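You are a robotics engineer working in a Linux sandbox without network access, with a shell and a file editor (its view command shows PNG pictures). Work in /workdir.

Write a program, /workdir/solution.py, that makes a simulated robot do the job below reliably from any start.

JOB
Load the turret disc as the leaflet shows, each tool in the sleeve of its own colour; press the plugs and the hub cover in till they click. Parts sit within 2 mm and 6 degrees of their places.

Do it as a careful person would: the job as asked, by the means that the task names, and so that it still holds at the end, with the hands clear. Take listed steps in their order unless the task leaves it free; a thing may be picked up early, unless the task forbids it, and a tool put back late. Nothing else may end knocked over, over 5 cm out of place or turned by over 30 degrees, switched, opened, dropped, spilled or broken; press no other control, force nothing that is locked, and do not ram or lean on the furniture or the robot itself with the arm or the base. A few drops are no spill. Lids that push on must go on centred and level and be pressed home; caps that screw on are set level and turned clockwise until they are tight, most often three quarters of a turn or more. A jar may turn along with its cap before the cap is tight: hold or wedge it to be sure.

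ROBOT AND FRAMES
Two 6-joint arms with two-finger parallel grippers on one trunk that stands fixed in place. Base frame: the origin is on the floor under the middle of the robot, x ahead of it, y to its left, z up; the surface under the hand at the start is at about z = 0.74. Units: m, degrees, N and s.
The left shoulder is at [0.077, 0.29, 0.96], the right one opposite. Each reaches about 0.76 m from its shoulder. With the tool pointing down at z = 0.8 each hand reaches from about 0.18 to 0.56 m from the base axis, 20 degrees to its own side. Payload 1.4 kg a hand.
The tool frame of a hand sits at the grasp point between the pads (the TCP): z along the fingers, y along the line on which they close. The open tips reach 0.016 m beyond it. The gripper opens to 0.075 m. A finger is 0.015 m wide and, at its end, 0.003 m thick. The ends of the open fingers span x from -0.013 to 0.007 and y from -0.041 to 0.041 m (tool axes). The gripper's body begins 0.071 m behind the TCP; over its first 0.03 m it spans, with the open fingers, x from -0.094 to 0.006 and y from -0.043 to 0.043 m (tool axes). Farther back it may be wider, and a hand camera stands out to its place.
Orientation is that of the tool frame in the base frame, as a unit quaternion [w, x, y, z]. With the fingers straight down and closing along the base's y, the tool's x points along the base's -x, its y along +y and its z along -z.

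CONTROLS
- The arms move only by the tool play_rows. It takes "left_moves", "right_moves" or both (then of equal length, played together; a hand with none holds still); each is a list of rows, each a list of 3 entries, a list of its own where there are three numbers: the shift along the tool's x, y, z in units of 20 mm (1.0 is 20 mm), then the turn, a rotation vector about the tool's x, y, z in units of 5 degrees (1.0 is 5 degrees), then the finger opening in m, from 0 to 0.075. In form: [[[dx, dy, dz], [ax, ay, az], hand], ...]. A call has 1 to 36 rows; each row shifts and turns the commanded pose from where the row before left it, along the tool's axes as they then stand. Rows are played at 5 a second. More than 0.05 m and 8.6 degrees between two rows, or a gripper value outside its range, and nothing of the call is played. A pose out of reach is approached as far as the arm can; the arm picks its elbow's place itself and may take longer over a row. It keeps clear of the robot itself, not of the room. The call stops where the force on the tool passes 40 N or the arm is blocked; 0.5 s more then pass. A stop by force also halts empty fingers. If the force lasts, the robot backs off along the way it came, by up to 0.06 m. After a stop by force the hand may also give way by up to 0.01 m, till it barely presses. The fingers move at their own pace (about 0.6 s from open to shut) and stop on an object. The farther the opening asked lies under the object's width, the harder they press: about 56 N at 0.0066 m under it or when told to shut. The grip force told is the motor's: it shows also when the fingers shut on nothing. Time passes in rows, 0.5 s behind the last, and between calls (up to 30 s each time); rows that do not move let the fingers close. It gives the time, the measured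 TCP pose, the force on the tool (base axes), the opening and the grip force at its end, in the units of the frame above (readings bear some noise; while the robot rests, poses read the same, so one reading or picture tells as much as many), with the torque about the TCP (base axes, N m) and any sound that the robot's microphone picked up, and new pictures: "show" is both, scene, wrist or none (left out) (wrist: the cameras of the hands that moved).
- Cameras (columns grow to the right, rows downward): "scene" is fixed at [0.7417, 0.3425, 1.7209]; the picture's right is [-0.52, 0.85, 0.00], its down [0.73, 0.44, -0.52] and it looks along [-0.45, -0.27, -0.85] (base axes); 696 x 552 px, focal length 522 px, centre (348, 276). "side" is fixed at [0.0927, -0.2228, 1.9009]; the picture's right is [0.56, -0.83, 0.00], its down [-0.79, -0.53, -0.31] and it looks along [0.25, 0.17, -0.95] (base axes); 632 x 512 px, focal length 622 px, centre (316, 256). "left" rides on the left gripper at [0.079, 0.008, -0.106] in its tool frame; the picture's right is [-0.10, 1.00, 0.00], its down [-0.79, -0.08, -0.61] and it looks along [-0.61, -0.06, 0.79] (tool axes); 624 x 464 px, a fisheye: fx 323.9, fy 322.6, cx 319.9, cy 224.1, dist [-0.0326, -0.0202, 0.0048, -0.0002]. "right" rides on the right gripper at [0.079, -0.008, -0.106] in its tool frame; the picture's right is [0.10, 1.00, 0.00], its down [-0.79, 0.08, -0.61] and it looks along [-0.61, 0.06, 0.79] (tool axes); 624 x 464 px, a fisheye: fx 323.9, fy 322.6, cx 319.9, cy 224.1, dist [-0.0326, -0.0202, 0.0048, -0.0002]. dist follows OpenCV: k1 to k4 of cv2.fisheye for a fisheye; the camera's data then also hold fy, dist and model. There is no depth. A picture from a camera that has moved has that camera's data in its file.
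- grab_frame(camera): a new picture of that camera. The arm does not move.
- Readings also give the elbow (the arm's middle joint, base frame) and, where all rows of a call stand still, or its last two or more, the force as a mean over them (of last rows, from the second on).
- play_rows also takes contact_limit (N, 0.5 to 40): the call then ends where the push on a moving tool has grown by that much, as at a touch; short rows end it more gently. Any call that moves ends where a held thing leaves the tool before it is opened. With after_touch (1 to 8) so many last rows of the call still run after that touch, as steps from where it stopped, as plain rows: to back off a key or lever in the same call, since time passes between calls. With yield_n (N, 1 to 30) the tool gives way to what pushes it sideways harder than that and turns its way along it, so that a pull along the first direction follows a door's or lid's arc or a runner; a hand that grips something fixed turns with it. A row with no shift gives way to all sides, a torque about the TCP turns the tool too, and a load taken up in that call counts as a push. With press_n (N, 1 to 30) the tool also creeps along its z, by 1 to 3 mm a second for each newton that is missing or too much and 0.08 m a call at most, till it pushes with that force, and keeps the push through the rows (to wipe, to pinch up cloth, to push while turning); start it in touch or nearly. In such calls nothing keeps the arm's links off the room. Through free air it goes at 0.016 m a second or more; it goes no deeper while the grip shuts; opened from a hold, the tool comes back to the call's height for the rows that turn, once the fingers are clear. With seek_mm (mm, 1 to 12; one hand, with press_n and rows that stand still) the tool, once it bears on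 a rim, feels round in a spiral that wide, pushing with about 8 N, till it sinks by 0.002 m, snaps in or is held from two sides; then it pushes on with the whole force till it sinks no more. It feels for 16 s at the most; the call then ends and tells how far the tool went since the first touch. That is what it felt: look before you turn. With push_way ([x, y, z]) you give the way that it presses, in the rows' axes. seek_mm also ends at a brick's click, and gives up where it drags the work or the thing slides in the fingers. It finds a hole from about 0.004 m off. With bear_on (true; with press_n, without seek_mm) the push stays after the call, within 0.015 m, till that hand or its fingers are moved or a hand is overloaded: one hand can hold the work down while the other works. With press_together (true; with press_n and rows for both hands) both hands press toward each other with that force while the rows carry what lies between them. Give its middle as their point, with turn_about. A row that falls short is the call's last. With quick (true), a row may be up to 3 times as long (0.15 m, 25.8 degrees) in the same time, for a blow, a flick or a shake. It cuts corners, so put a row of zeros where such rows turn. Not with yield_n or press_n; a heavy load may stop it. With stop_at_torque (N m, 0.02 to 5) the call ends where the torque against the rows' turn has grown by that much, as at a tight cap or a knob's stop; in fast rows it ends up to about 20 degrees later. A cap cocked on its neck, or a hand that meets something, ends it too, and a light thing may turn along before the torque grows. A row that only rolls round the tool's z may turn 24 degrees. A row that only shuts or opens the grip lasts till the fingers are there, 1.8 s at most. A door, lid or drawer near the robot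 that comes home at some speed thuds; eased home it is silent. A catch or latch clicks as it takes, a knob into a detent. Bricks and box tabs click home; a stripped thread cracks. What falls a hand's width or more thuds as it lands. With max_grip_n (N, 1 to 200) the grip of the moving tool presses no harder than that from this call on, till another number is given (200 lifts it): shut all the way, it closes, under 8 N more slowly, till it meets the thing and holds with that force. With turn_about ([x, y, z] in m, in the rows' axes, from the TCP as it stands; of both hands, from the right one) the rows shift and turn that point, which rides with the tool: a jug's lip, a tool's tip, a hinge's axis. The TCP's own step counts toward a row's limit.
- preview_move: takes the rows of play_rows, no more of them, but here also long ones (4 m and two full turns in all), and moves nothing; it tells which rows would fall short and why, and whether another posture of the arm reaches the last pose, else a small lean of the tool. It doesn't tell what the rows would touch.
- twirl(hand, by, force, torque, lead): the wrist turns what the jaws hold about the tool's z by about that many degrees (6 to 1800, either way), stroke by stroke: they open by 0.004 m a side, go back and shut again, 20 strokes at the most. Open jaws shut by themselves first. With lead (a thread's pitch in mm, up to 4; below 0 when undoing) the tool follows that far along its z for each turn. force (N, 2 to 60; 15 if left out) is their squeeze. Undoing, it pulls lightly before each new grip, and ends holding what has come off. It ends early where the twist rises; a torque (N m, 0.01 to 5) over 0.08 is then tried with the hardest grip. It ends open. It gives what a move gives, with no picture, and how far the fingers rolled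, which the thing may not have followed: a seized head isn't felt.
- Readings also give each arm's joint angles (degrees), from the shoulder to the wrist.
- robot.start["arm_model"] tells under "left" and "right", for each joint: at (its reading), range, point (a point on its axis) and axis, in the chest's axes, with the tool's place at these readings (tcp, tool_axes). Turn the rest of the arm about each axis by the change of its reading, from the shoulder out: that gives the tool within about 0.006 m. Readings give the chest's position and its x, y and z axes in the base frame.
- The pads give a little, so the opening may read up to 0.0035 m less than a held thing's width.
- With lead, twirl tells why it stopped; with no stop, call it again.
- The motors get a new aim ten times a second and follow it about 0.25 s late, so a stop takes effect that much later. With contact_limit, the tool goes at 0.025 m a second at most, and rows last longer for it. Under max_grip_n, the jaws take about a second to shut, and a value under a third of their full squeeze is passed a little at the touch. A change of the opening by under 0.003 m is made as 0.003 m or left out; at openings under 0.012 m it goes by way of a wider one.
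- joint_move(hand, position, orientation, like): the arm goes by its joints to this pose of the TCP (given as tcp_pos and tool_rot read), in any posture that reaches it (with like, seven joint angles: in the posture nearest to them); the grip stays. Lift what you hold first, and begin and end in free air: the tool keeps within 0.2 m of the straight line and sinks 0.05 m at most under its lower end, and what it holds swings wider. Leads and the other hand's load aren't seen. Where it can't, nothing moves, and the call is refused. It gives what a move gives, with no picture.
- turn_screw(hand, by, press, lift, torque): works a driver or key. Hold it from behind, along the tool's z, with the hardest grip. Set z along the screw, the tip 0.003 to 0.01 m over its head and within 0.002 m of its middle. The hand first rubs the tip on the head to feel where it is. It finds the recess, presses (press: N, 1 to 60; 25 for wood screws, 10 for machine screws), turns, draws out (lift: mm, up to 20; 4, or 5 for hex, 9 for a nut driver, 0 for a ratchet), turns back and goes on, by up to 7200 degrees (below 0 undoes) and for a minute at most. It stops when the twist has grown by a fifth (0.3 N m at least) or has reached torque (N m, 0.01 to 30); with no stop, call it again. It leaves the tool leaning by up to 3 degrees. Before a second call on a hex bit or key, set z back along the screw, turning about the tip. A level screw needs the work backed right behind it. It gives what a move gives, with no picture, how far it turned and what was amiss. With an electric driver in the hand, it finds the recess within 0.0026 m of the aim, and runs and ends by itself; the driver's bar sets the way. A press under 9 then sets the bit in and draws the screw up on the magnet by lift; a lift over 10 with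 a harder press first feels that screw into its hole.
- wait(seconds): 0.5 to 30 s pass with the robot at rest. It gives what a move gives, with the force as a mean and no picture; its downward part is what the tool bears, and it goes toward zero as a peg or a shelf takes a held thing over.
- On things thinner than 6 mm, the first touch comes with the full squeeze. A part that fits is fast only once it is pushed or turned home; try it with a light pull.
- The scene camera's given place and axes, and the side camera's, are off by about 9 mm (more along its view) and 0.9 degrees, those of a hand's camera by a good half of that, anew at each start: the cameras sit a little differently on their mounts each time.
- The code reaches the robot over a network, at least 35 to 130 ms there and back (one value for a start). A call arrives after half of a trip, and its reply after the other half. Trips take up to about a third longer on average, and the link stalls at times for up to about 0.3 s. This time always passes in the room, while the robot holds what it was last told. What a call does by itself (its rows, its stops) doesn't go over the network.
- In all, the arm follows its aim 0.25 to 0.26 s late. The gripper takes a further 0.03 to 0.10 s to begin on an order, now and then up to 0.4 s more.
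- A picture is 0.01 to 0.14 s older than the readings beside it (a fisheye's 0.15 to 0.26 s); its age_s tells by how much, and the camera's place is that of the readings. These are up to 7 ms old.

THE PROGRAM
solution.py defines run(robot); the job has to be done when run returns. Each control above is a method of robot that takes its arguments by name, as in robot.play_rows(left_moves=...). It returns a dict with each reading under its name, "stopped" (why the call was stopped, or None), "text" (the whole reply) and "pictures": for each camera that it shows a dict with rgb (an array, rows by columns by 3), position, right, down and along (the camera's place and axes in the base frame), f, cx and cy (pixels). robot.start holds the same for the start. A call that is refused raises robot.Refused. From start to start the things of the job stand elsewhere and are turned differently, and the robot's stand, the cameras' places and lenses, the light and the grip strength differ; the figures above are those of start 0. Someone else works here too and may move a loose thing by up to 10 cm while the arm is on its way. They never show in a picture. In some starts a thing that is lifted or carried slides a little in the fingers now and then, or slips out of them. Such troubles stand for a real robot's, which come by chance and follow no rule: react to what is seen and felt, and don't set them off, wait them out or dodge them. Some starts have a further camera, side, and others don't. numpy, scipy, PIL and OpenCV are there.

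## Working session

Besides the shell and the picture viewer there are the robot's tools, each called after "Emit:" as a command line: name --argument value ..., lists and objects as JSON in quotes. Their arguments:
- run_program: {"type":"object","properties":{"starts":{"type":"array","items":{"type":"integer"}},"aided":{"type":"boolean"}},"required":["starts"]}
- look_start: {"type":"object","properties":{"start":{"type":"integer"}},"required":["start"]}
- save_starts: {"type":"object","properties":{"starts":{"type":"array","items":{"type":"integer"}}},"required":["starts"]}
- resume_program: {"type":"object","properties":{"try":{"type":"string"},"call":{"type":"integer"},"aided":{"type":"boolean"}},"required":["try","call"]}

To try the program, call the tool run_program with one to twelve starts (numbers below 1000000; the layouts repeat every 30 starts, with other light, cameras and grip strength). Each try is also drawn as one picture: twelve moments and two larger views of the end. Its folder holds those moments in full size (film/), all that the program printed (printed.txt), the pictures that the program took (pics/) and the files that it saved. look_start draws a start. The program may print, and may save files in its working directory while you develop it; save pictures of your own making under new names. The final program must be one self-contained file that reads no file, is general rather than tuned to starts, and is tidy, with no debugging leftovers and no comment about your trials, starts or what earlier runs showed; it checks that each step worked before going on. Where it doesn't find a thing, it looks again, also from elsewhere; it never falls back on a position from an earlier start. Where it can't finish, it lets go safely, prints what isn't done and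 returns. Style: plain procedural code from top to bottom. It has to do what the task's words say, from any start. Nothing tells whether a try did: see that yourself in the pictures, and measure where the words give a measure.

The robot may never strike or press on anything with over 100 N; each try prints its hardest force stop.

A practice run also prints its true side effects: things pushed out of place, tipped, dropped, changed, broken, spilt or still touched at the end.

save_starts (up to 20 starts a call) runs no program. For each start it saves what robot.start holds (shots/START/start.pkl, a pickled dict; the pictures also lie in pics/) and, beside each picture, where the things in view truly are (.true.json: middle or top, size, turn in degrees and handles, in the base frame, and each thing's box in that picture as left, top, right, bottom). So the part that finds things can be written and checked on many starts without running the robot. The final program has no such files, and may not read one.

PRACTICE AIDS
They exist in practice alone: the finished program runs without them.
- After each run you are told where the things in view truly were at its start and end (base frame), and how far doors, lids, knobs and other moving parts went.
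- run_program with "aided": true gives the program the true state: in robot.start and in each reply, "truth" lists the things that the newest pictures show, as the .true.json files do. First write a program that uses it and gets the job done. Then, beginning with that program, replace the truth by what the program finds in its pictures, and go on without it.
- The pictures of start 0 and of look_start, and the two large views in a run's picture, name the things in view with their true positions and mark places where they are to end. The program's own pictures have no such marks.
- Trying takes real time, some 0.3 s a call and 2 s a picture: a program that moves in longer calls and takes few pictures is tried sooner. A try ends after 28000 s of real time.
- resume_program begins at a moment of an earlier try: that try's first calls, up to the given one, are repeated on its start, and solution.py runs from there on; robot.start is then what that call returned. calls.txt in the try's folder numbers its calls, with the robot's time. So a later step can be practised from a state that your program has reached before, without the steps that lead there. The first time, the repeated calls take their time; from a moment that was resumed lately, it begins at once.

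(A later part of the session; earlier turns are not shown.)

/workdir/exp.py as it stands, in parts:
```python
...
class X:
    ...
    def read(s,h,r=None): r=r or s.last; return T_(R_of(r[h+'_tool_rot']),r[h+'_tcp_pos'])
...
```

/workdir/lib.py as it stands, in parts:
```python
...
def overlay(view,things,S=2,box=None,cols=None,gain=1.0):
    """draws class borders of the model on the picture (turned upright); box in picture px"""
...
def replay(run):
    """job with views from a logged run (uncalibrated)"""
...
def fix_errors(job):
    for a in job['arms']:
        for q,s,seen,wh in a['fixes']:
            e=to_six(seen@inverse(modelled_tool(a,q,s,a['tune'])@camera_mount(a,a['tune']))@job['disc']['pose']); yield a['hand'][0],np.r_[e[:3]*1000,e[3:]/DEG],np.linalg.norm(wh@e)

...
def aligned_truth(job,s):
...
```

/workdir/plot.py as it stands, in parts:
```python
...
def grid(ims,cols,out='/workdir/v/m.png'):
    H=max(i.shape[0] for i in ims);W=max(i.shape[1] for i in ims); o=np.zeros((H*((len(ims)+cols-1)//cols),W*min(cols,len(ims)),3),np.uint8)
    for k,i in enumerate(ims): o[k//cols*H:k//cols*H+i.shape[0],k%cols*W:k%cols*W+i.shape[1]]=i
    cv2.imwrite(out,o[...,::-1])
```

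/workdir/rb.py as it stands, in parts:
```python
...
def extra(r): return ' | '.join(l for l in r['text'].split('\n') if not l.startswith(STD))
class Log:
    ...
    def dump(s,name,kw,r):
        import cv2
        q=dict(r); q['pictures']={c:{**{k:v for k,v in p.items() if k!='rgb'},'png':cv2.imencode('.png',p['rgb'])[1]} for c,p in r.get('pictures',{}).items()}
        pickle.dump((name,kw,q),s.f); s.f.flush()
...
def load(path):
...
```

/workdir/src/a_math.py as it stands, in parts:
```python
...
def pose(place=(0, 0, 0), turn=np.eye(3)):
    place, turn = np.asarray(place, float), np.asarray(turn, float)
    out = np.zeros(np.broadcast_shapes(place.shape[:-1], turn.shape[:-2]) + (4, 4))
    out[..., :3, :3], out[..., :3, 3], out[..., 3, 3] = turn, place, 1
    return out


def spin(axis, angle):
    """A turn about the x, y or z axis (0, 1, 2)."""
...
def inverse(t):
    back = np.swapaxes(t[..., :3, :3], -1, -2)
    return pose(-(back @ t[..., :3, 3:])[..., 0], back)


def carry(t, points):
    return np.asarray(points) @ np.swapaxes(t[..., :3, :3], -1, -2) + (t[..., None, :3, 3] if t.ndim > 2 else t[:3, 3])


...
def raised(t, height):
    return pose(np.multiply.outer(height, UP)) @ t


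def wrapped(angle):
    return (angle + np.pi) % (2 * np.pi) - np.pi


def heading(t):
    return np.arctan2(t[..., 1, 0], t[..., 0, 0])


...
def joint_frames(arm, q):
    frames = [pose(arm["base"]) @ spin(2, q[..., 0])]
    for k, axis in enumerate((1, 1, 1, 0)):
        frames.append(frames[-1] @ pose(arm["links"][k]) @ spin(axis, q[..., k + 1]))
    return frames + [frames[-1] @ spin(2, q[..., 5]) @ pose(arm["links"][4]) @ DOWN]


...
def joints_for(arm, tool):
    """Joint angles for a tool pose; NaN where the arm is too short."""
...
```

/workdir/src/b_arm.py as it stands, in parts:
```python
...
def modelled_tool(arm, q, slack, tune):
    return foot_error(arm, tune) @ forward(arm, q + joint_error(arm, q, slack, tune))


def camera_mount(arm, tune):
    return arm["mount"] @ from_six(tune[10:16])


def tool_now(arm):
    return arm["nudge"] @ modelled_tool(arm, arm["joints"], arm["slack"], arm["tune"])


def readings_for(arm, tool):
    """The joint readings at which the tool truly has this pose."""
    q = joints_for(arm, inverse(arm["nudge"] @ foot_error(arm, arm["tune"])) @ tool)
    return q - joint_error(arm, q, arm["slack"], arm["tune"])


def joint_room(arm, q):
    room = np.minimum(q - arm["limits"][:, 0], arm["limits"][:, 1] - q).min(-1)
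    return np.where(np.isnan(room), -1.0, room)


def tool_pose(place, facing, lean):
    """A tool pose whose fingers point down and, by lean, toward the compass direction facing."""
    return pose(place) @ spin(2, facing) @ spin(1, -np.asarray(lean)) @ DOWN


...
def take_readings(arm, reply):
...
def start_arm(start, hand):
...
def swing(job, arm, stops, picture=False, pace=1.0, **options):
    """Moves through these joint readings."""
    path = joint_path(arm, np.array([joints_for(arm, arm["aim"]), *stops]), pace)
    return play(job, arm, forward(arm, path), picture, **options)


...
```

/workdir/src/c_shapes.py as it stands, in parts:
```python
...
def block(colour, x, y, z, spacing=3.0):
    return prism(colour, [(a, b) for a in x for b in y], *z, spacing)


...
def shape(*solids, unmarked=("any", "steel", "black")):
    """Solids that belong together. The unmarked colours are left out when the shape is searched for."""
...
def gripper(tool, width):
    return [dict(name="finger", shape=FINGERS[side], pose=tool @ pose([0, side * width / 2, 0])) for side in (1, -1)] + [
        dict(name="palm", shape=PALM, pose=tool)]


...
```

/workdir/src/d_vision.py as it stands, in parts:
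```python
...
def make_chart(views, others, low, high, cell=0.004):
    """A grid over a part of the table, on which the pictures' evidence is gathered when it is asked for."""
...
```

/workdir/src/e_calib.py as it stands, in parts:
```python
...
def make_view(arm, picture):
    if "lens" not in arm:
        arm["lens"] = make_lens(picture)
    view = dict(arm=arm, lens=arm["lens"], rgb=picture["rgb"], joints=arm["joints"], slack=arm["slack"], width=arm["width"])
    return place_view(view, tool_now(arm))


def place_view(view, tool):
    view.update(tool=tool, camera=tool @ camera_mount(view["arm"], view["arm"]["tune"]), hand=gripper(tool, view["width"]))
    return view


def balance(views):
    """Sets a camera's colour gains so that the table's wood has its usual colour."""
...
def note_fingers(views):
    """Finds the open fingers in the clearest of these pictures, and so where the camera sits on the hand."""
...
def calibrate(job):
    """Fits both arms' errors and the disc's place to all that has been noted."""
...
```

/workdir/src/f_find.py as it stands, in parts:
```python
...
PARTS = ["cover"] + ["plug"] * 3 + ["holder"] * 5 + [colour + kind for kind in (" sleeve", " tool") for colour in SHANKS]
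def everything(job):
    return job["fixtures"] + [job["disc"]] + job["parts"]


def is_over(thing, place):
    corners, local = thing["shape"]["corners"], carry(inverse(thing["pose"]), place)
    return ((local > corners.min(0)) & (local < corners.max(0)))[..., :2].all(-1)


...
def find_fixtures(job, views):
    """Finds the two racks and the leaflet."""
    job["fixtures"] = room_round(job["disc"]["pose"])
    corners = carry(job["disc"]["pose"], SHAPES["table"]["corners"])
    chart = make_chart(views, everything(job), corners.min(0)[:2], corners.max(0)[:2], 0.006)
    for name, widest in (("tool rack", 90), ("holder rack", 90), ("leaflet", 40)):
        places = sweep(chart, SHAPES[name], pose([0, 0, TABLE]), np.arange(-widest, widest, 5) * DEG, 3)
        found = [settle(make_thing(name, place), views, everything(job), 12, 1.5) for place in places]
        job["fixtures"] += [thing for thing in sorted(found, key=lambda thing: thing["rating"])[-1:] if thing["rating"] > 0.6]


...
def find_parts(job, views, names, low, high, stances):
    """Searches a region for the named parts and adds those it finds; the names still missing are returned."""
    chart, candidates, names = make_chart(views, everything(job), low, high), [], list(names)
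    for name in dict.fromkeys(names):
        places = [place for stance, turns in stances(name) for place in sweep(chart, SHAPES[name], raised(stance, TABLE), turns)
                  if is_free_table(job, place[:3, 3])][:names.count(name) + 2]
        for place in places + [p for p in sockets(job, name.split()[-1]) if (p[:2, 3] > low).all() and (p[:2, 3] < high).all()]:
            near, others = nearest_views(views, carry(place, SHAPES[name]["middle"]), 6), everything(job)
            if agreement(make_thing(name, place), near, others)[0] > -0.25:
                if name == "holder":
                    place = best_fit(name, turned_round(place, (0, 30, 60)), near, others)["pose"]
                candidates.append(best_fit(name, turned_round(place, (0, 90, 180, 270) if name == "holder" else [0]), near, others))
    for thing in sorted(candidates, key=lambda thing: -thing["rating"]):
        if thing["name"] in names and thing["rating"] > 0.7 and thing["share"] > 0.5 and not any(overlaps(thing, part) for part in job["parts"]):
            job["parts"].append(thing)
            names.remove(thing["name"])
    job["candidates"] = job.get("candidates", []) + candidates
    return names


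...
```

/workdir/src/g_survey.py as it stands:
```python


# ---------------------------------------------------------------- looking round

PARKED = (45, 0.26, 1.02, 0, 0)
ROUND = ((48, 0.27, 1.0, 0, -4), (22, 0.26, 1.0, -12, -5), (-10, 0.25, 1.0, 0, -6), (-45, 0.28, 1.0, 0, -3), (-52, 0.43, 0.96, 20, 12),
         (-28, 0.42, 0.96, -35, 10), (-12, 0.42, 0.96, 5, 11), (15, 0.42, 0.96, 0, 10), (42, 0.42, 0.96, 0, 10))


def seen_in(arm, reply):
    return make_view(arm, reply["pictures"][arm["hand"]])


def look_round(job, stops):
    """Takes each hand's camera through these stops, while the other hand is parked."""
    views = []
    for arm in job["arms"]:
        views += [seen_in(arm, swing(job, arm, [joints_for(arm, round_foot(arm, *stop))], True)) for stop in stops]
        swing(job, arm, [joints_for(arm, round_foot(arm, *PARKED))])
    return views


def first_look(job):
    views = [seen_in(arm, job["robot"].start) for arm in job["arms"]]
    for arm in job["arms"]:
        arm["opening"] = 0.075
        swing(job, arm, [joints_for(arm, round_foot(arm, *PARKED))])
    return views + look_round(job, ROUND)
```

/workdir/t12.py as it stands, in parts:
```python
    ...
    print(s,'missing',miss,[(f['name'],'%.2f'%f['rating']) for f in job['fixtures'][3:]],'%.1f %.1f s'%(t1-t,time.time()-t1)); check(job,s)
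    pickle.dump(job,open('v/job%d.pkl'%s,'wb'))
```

```bash
cd /workdir && cat >> src/g_survey.py <<'E'


def table_bounds(job):
    corners = carry(job["disc"]["pose"], SHAPES["table"]["corners"])
    return corners.min(0)[:2], corners.max(0)[:2]


def learn_room(job, views):
    """Calibrates the arms on the disc and finds what stands fixed; tells whether the disc was there."""
    for arm in job["arms"]:
        own = [view for view in views if view["arm"] is arm]
        balance(own)
        note_fingers(own[:4])
        arm["fixes"] = []
    discs = [disc for disc in map(spot_disc, views) if disc]
    if not all(arm["fixes"] for arm in job["arms"]):
        return False
    job["disc"] = discs[len(discs) // 2]
    calibrate(job)
    for view in views:
        place_view(view, modelled_tool(view["arm"], view["joints"], view["slack"], view["arm"]["tune"]))
    find_fixtures(job, views)
    return True


def find_all(job, views, names, low, high):
    """Searches for the bulky parts first, so that they are not taken for tools."""
    tools = [name for name in names if name.endswith("tool")]
    bulky = [name for name in names if name not in tools]
    return [name for group in (bulky, tools) if group for name in find_parts(job, views, group, low, high, standing)]
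E
python - <<'E'
p='/workdir/src/f_find.py'; s=open(p).read()
s=s.replace('''    corners = carry(job["disc"]["pose"], SHAPES["table"]["corners"])
    chart = make_chart(views, everything(job), corners.min(0)[:2], corners.max(0)[:2], 0.006)''','''    chart = make_chart(views, everything(job), *table_bounds(job), 0.006)''')
open(p,'w').write(s)
E
cat > t17.py <<'E'
from t12 import *
for run in sys.argv[1:]:
    s=int(run.split('start')[1]); job=replay(run); V=[v for v in job['views'] if v['i']<=22]; job['views']=V; job['parts']=[]; t=time.time()
    learn_room(job,V); miss=find_all(job,V,PARTS,*table_bounds(job)); T=aligned_truth(job,s)
    e=np.array([x[1] for x in fix_errors(job)]); bad=[]
    for u in T:
        c=[p for p in job['parts'] if p['name']==u['name']]
        if not c: continue
        p=min(c,key=lambda p:np.linalg.norm(u['pose'][:2,3]-p['pose'][:2,3])); d=np.linalg.norm(u['pose'][:3,3]-p['pose'][:3,3]); y=abs(wrapped(heading(p['pose'])-heading(u['pose'])))/DEG*(u['name']=='holder')
        if d>0.0025 or y>2.5: bad.append('%s %.1fmm %.0fdeg'%(u['name'],d*1000,y))
    w=sorted(job['parts'],key=lambda p:p['rating'])[:2]
    print(s,'disc',job['disc']['pose'][:2,3],len(e),'rms %.2f %.2f'%(np.sqrt((e[:,:3]**2).mean()),np.sqrt((e[:,3:]**2).mean())),'miss',miss,['%.2f'%f['rating'] for f in job['fixtures'][3:]],'bad',bad,[(p['name'],'%.2f'%p['rating']) for p in w],'%.0fs'%(time.time()-t),flush=True)
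    job.pop('candidates'); pickle.dump(job,open('v/job%d.pkl'%s,'wb'))
E
export OMP_NUM_THREADS=1 OPENBLAS_NUM_THREADS=1; (python t17.py 020_start{0,1,2,3,4} 015_start14 > v/a.txt 2>&1) & python t17.py 020_start{5,6,7,8,9} 015_start17; wait; cat v/a.txt
```

```text
5 disc [ 0.43 -0.1 ] 16 rms 0.74 0.17 miss [] ['1.52', '1.50', '1.26'] bad ['white tool 2.6mm 0deg'] [('holder', '1.01'), ('red tool', '1.04')] 25s
6 disc [0.373 0.119] 14 rms 0.51 0.15 miss [] ['1.50', '1.35', '1.15'] bad ['holder 3.2mm 1deg', 'holder 2.7mm 0deg'] [('red tool', '1.04'), ('holder', '1.06')] 27s
7 disc [ 0.429 -0.098] 13 rms 0.64 0.15 miss ['blue sleeve'] ['1.48', '1.33', '1.18'] bad [] [('red tool', '0.91'), ('green tool', '1.08')] 27s
8 disc [0.384 0.043] 13 rms 0.52 0.13 miss [] ['1.52', '1.37', '0.98'] bad [] [('red tool', '0.97'), ('green tool', '1.07')] 25s
9 disc [0.41  0.003] 14 rms 0.57 0.13 miss [] ['1.53', '1.51', '1.16'] bad [] [('white tool', '0.85'), ('green sleeve', '1.05')] 23s
17 disc [ 0.422 -0.204] 15 rms 0.67 0.22 miss [] ['1.52', '1.50', '1.24'] bad [] [('holder', '0.91'), ('green sleeve', '0.95')] 23s
0 disc [ 0.384 -0.053] 14 rms 0.44 0.13 miss [] ['1.47', '1.49', '1.24'] bad [] [('red tool', '0.95'), ('green tool', '1.13')] 26s
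1 disc [0.426 0.053] 15 rms 0.58 0.13 miss [] ['1.52', '1.53', '1.17'] bad [] [('red tool', '1.00'), ('green tool', '1.13')] 26s
2 disc [ 0.415 -0.054] 15 rms 0.50 0.17 miss [] ['1.55', '1.34', '1.20'] bad [] [('red tool', '0.99'), ('holder', '1.16')] 26s
3 disc [ 0.478 -0.031] 14 rms 0.67 0.15 miss [] ['1.45', '1.45', '1.19'] bad [] [('white tool', '1.00'), ('green sleeve', '1.07')] 25s
4 disc [ 0.466 -0.046] 10 rms 0.67 0.10 miss [] ['1.44', '1.44', '1.16'] bad [] [('holder', '1.02'), ('holder', '1.06')] 23s
14 disc [0.374 0.043] 14 rms 0.51 0.10 miss [] ['1.48', '1.24', '1.24'] bad [] [('red tool', '0.97'), ('green tool', '1.08')] 25s
```

```bash
cd /workdir && cat > src/h_plan.py <<'E'


# ---------------------------------------------------------------- free room

CELL, MAP_CORNER, MAP_SIZE = 0.002, np.array([-0.4, -1.2]), (800, 1200)
MARGINS = (0.002, 0.004, 0.007, 0.011, 0.017)


def relief(things):
    """Maps of the things' heights, widened by each of the margins."""
    heights = np.full(MAP_SIZE, TABLE, np.float32)
    for thing in things:
        for part in thing["shape"]["solids"] if thing["name"] != "table" else ():
            cells = (carry(thing["pose"], part["corners"])[:, :2] - MAP_CORNER) / CELL
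            box = tuple(slice(int(a), int(b) + 2) for a, b in zip(cells.min(0), cells.max(0)))
            planes = part["planes"] @ inverse(thing["pose"])
            rise = np.where(np.abs(planes[:, 2]) < 1e-4, 1e-4, planes[:, 2])
            levels = -((np.moveaxis(np.mgrid[box], 0, -1) * CELL + MAP_CORNER) @ planes[:, :2].T + planes[:, 3]) / rise
            top, bottom = levels[..., rise > 0].min(-1), levels[..., rise < 0].max(-1)
            heights[box] = np.maximum(heights[box], np.where(top > bottom, top, 0))
    discs = [np.hypot(*np.mgrid[-9:10, -9:10]) * CELL <= margin + CELL / 4 for margin in MARGINS]
    return np.stack([cv2.dilate(heights, disc.astype(np.uint8)) for disc in discs], -1)


def clearance(maps, points):
    """How many of the margins all these points keep."""
    cells = np.clip(np.nan_to_num((points[..., :2] - MAP_CORNER) / CELL + 0.5).astype(int), 0, np.array(MAP_SIZE) - 1)
    return (maps[cells[..., 0], cells[..., 1]] < points[..., 2:]).all(-2).sum(-1)


def skin(solids, spacing):
    """Points spread over the solids' surfaces."""
    points = [part["corners"] for part in solids]
    for corners in points[:]:
        for a, b, c in corners[ConvexHull(corners).simplices]:
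            count = int(np.linalg.norm([b - a, c - a, c - b], axis=1).max() / spacing) + 1
            points.append([a + ((b - a) * i + (c - a) * j) / count for i in range(count + 1) for j in range(count + 1 - i)])
    points = np.concatenate(points)
    return points[np.unique(np.floor(points / spacing), axis=0, return_index=True)[1]]


FINGER_SKIN = np.concatenate([FINGERS[1]["solids"][0]["corners"], skin(FINGERS[1]["solids"][:1], 0.005), skin(FINGERS[1]["solids"][1:], 0.009)])
PALM_SKIN = skin(PALM["solids"] + (block("dark", (0, 90), (-12, 12), (-140, -115)),), 0.013)
CAMERA_SKIN = skin([block("dark", (-25, 25), (-25, 25), (-35, 2))], 0.009)
WRIST_SKIN = carry(spin(1, np.pi / 2), skin([rod("dark", 62, -35, 98)], 0.02))


def hand_points(arm, q, tools, width):
    """Points all over the hand, its camera and the wrist, put a little low the farther they are from the fingertips."""
    fingers = [(FINGER_SKIN + [0, width / 2, 0]) * [1, side, 1] for side in (1, -1)]
    local = np.concatenate(fingers + [PALM_SKIN, carry(camera_mount(arm, arm["tune"]), CAMERA_SKIN)])
    doubt = 0.0005 + 0.035 * np.hypot(local[:, 0], local[:, 2] - 0.013)
    return np.concatenate([carry(tools, local) - doubt[:, None] * UP, carry(joint_frames(arm, q)[4], WRIST_SKIN) - 0.01 * UP], -2)


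def column(arm, tool, rises):
    """Joint readings that take the tool straight up; it leans outward where the wrist would pass its limit."""
    about = pose(tool[:3, 3]) @ spin(2, readings_for(arm, tool)[0])
    leaned = about @ spin(1, -np.arange(0, 50, 0.5) * DEG) @ inverse(about) @ tool
    q = readings_for(arm, raised(leaned, np.asarray(rises)[:, None]))
    fits = joint_room(arm, q) > 2 * DEG
    return np.where(fits.any(1)[:, None], q[np.arange(len(q)), fits.argmax(1)], np.nan)


# ---------------------------------------------------------------- choosing grasps

LEANS, FACINGS = np.arange(-28, 63, 6) * DEG, np.arange(24) * 15 * DEG
PAD = np.array([0.0, 0.0, 0.011])
# How high on a part the fingertips end, how wide it is there, and how deep it goes into its seat (mm).
HOLDS = {"cover": (10.5, 54, 8), "plug": (17, 22, 12), "holder": (43, 44, 36), "sleeve": (27.5, 32, 26), "white tool": (57, 28, 37),
         "orange tool": (57, 28, 37), "green tool": (48, 14, 37), "red tool": (48, 10, 37), "blue tool": (50, 12, 37)}
GAPS = (0.008, 0.0045)
TIGHTNESS = np.array([np.inf, 8, 3, 1, 0.3, 0])


def hold_of(part):
    return np.array(HOLDS.get(part["name"]) or HOLDS[part["kind"]]) / 1000


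def grasps(part):
    """Tool poses in the part's axes, by lean and facing."""
    tools = tool_pose((0, 0, 0), FACINGS, LEANS[:, None]) @ pose(-PAD)
    return raised(tools, hold_of(part)[0] - carry(tools, FINGERS[1]["solids"][0]["corners"])[..., 2].min(-1))


def trouble(job, maps, part, place, gap, lift, care):
    """By arm, lean and facing, how awkward it is to hold the part at this place with the fingers so far open and to rise from there."""
    tools, costs = place @ grasps(part), []
    for arm in job["arms"]:
        q = readings_for(arm, tools)
        room = np.minimum(joint_room(arm, q), joint_room(arm, readings_for(arm, raised(tools, lift))))
        fits = room > 3 * DEG
        level = np.zeros(room.shape, int)
        level[fits] = clearance(maps, hand_points(arm, q[fits], tools[fits], hold_of(part)[1] + 2 * gap))
        lean = np.arccos(-tools[..., 2, 2])
        posture = care * (lean / (22 * DEG)) ** 2 + (q[..., 4] / (40 * DEG)) ** 2 + (q[..., 5] / (130 * DEG)) ** 2 + np.exp(-room / (4 * DEG))
        costs.append(np.where(fits, TIGHTNESS[level] + posture + 0.02 * (LEANS[:, None] / DEG - 12) ** 2 / 20, np.inf))
    return np.array(costs)


def pairings(part, here, there):
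    """Adds the costs at both ends of a carry, by arm, lean, facing and the turn given to the part on the way."""
    index = np.arange(len(FACINGS))
    total = here[..., None] + there[..., (index[:, None] + index) % len(index)]
    return total + np.where((index % 6 > 0) & (part["kind"] == "holder"), np.inf, 0)[:, None]


def cheapest(job, part, total, goal, gaps):
    arm, lean, facing, turn = np.unravel_index(total.argmin(), total.shape)
    return dict(cost=total.min(), part=part, arm=job["arms"][arm], grasp=grasps(part)[lean, facing], gap=gaps[arm, lean, facing],
                goal=goal @ spin(2, FACINGS[turn]), staged=False)


def picking_costs(job, maps, part):
    """The costs of taking a part from where it is, and the finger gaps that go with them."""
    lift = 0.012 + (0.035 if part["pose"][2, 3] > TABLE + 0.002 else 0)
    costs = np.array([trouble(job, maps, part, part["pose"], gap, lift, 0.3) + k for k, gap in enumerate(GAPS)])
    return costs.min(0) + part.get("refused", 0), np.array(GAPS)[costs.argmin(0)]


def free_spots(job, maps, count):
    """Roomy places on the table, spread out and best near the robot."""
    free = (maps[..., 0] < TABLE + 0.001) & is_over(job["fixtures"][0], np.dstack([*np.mgrid[:MAP_SIZE[0], :MAP_SIZE[1]], 0 * maps[..., 0]]) * CELL + [*MAP_CORNER, 0])
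    room = cv2.distanceTransform(free.astype(np.uint8), cv2.DIST_L2, 5)[::5, ::5] * CELL
    places = np.dstack([*np.mgrid[:MAP_SIZE[0]:5, :MAP_SIZE[1]:5], 0 * room]) * CELL + [*MAP_CORNER, TABLE]
    worth = np.where(room > 0.032, np.minimum(room, 0.07) - 0.15 * np.linalg.norm(places - job["disc"]["pose"][:3, 3] + [0.1, 0, 0], axis=2), -9)
    spots = []
    while len(spots) < count and worth.max() > -9:
        spots.append(places[np.unravel_index(worth.argmax(), worth.shape)])
        worth[np.linalg.norm(places - spots[-1], axis=2) < 0.05] = -9
    return [pose(spot) for spot in spots]


def plan_carry(job, part, seat):
    """The best way to bring a part to its seat: at once or, where that is much easier, by way of a free spot on the table."""
    maps = relief([thing for thing in everything(job) if thing is not part])
    here, gaps = picking_costs(job, maps, part)
    there = trouble(job, maps, part, seat, GAPS[1], hold_of(part)[2] + 0.015, 1.5 if part["kind"] in ("plug", "cover") else 1)
    turns = 1 if part["kind"] == "holder" else len(FACINGS)
    best = cheapest(job, part, pairings(part, here, there)[..., :turns], seat, gaps)
    detour = 15 if hold_of(part)[1] < 0.015 else 3
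    for spot in free_spots(job, maps, 14) if best["cost"] > here.min() + there.min() + detour + 1 or np.isinf(best["cost"]) else ():
        midway = trouble(job, maps, part, spot, GAPS[0], 0.012, 0.3)
        onward = [pairings(part, np.roll(midway, -k, -1), there)[..., :turns].min() for k in range(len(FACINGS))]
        best = min(best, dict(cheapest(job, part, pairings(part, here, midway) + onward + detour, spot, gaps), staged=True), key=lambda plan: plan["cost"])
    return best
E
cat > t18.py <<'E'
from lib import *
def seat_for(job,name,k):
    D=job['disc']['pose']
    if name=='cover': return D@pose([0,0,0.052])
    return D@STATIONS[k]@pose([0,0,dict(plug=-0.012,holder=-0.036,sleeve=0.008,tool=0.007)[name.split()[-1]]])
def desc(job,p):
    a=p['arm']; q0=readings_for(a,p['part']['pose']@p['grasp'])/DEG; q1=readings_for(a,p['goal']@p['grasp'])/DEG
    return '%s c%.1f l%d j56 %d,%d>%d,%d%s'%(a['hand'][0],p['cost'],round(np.arccos(-p['grasp'][2,2])/DEG*np.sign(p['grasp'][2,0])),q0[4],q0[5],q1[4],q1[5],' g' if p['gap']<0.006 else '')
for s in map(int,sys.argv[1:]):
    job=pickle.load(open('v/job%d.pkl'%s,'rb')); t=time.time(); print('== layout',s,job['disc']['pose'][:2,3])
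    order=[4,3,1,0,6]
    steps=[('cover',0)]+[('plug',k) for k in (5,2,7)]+[('holder',k) for k in order]+[(LABELS[k]+' sleeve',k) for k in order]+[(LABELS[k]+' tool',k) for k in (4,6,3,0,1)]
    for name,k in steps:
        seat=seat_for(job,name,k); c=[p for p in job['parts'] if p['name']==name and not p['done']]; out=[]
        if not c: continue
        for leg in range(3):
            p=min((plan_carry(job,x,seat) for x in c),key=lambda p:p['cost'])
            if np.isinf(p['cost']): out.append('NO WAY %s'%p['part']['pose'][:2,3]); p['part']['pose']=seat; break
            out.append(desc(job,p)); p['part']['pose']=p['goal']; c=[p['part']]
            if not p['staged']: break
        p['part']['done']=True
        if len(out)>1 or p['cost']>VERB if (VERB:=float(__import__('os').environ.get('V',0)))>=0 else 0: print('  %-14s'%name,k+1,' | '.join(out))
    print('  %.0f s'%(time.time()-t))
E
export OMP_NUM_THREADS=1 OPENBLAS_NUM_THREADS=1; (python t18.py 0 > v/a.txt 2>&1) & python t18.py 3; wait; cat v/a.txt
```

```text
== layout 3 [ 0.478 -0.031]
  cover          1 r c0.3 l-8 j56 -1,1>0,2
  plug           6 l c1.6 l-20 j56 -1,4>0,6
  plug           3 r c0.3 l-2 j56 0,15>0,-3
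  plug           8 l c0.2 l-2 j56 -2,-17>-1,0
  holder         5 l c5.5 l-8 j56 -1,6>0,9 | r c2.3 l-26 j56 0,1>-12,-23
  holder         4 r c1.3 l-20 j56 -7,-15>7,25
  holder         2 l c1.6 l-20 j56 -19,-55>0,9
  holder         1 l c3.9 l-8 j56 -7,-48>3,42 | r c0.5 l-2 j56 -2,-49>1,52
  holder         7 l c7.5 l-38 j56 23,41>-10,-6 | l c0.8 l-2 j56 0,77>-2,-48
  white sleeve   5 r c2.7 l-26 j56 21,58>1,6
  green sleeve   4 r c1.2 l-20 j56 -1,0>-2,-3
  blue sleeve    2 r c0.2 l-8 j56 0,5>0,4
  red sleeve     1 r c0.2 l-8 j56 1,15>-1,-3
  orange sleeve  7 r c6.5 l-26 j56 17,43>2,8 g
  white tool     5 l c8.4 l-44 j56 -16,-10>2,9
  orange tool    7 r c2.2 l-26 j56 -3,-2>2,9
  green tool     4 r c1.2 l-20 j56 -1,0>-2,-3
  red tool       1 r c0.5 l-14 j56 0,5>-2,-3
  blue tool      2 r c0.2 l-8 j56 0,2>0,4
  13 s
== layout 0 [ 0.384 -0.053]
  cover          1 l c1.1 l-14 j56 -13,-58>-1,-1
  plug           6 l c0.5 l-8 j56 5,53>0,3
  plug           3 r c1.8 l10 j56 11,-73>1,1
  plug           8 NO WAY [ 0.213 -0.065]
  holder         5 r c0.4 l-8 j56 -3,-43>-2,-31
  holder         4 l c3.8 l-2 j56 0,-8>-1,2 | r c0.5 l-8 j56 0,-10>4,16
  holder         2 l c0.3 l-8 j56 -3,-18>0,8
  holder         1 r c0.4 l-2 j56 3,43>3,38
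  holder         7 l c0.3 l-8 j56 1,18>3,33
  white sleeve   5 r c0.7 l-2 j56 1,-2>3,67
  green sleeve   4 r c0.7 l-2 j56 0,-59>1,1
  blue sleeve    2 r c0.2 l-8 j56 0,-6>1,-6
  red sleeve     1 r c0.2 l-8 j56 0,-7>1,-2
  orange sleeve  7 r c0.2 l-8 j56 1,-1>1,-2
  white tool     5 r c0.6 l-14 j56 0,-10>1,-3
  orange tool    7 r c1.0 l-8 j56 9,67>1,-2
  green tool     4 r c0.2 l-8 j56 1,-1>2,1
  red tool       1 r c0.2 l-8 j56 0,-8>1,-2
  blue tool      2 r c0.2 l-8 j56 1,-1>1,-6
  11 s
```

```bash
cd /workdir && sed -i 's/np.sign(p\[.grasp.\]\[2,0\])/-np.sign(p["grasp"][2,0])/' t18.py && cat > solution.py <<'E'
import sys; sys.path.insert(0,'/workdir')
from lib import *
def run(robot):
    sys.stdout=open('out.txt','w',buffering=1)
    robot=Log(robot)
    job=dict(robot=robot,arms=[start_arm(robot.start,h) for h in HANDS],clicked=False)
    L,R=job['arms']
    def go(a,p,f,l,pic=False):
        q=joints_for(a,tool_pose(p,f*DEG,l*DEG)); print(q/DEG,joint_room(a,q)/DEG); r=swing(job,a,[q],pic); print(extra(r))
    go(L,(0.3,0.25,1.0),0,0); go(R,(0.3,-0.25,1.0),0,0)
    go(L,(0.36,0.12,0.93),0,0)
    go(R,(0.32,-0.07,1.08),80,35,True)
    go(R,(0.32,-0.12,1.08),80,35)
    go(L,(0.33,0.12,0.93),-90,0)
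    go(R,(0.32,-0.09,1.08),80,35,True)
    go(R,(0.32,-0.2,1.08),60,35)
    go(L,(0.33,0.12,0.93),60,0)
    go(R,(0.32,-0.09,1.08),80,35,True)
    go(L,(0.3,0.3,1.0),0,0)
    go(R,(0.24,-0.12,0.92),100,10,True)
    go(R,(0.21,-0.10,0.92),120,10,True)
E
```

```text
(no output)
```

Emit:
run_program --starts '[0]'

```text
start 0: the program ran to its end; ended at 32 s after 13 calls; force stops 0; side effects: none; picture: runs/021_start0/film.png
truly, at the start (base frame, m): tool holder middle [0.206, 0.378, 0.775], turned 22.0 degrees; red reducing sleeve middle [0.309, -0.335, 0.758], turned 128.0 degrees; spotting drill middle [0.44, -0.458, 0.786], turned -90.0 degrees; tool holder middle [0.303, 0.087, 0.775], turned -164.0 degrees; blue reducing sleeve middle [0.501, -0.256, 0.758], turned -49.0 degrees; twist drill middle [0.44, -0.296, 0.798], turned -90.0 degrees; tool holder middle [0.222, 0.148, 0.775], turned 26.0 degrees; green reducing sleeve middle [0.443, -0.5, 0.758], turned -2.0 degrees; reamer middle [0.44, -0.404, 0.794], turned -90.0 degrees; tool holder middle [0.239, 0.28, 0.775], turned -114.0 degrees; white reducing sleeve middle [0.214, -0.251, 0.758], turned -145.0 degrees; countersink middle [0.529, -0.085, 0.782], turned -177.0 degrees; tool holder middle [0.525, 0.227, 0.775], turned 104.0 degrees; orange reducing sleeve middle [0.322, -0.452, 0.758], turned 24.0 degrees; bar stop middle [0.416, -0.183, 0.778], turned 165.0 degrees; blanking plug middle [0.208, -0.139, 0.753], turned 153.0 degrees
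truly, at the end (base frame, m): tool holder middle [0.206, 0.378, 0.775], turned 22.0 degrees; red reducing sleeve middle [0.309, -0.335, 0.758], turned 128.0 degrees; spotting drill middle [0.44, -0.458, 0.786], turned -90.0 degrees; tool holder middle [0.303, 0.087, 0.775], turned -164.0 degrees; blue reducing sleeve middle [0.501, -0.256, 0.758], turned -49.0 degrees; twist drill middle [0.44, -0.296, 0.798], turned -90.0 degrees; tool holder middle [0.222, 0.148, 0.775], turned 26.0 degrees; green reducing sleeve middle [0.443, -0.5, 0.758], turned -2.0 degrees; reamer middle [0.44, -0.404, 0.794], turned -90.0 degrees; tool holder middle [0.239, 0.28, 0.775], turned -114.0 degrees; white reducing sleeve middle [0.214, -0.251, 0.758], turned -145.0 degrees; countersink middle [0.529, -0.085, 0.782], turned -177.0 degrees; tool holder middle [0.525, 0.227, 0.775], turned 104.0 degrees; orange reducing sleeve middle [0.322, -0.452, 0.758], turned 24.0 degrees; bar stop middle [0.416, -0.183, 0.778], turned 165.0 degrees; blanking plug middle [0.208, -0.139, 0.753], turned 153.0 degrees
```

```bash
cd /workdir && cat > t19.py <<'E'
from lib import *
J=pickle.load(open('v/job0.pkl','rb')); L=load('runs/021_start0'); A=[start_arm(L[0][2],h) for h in HANDS]; ims=[]
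for a,b in zip(A,J['arms']): a['tune']=b['tune']; a['lens']=b['lens']
for i,(n,kw,r) in enumerate(L[1:],1):
    for a in A: take_readings(a,r)
    if 'right' in r['pictures']:
        v=make_view(A[1],r['pictures']['right']); T=tool_now(A[0]); g=gripper(T,A[0]['width'])
        g+=[dict(name='cam',pose=T@camera_mount(A[0],A[0]['tune']),shape=shape(block('dark',(-25,25),(-25,25),(-35,2)))),dict(name='rod',pose=T,shape=shape(block('dark',(0,90),(-12,12),(-140,-115))))]
        ims.append(overlay(v,g+J['fixtures'][1:3]+[J['disc']] ,2,(110,30,510,330),gain=1.6))
grid(ims[:4],2)
E
python t19.py
```

```text
(no output)
```

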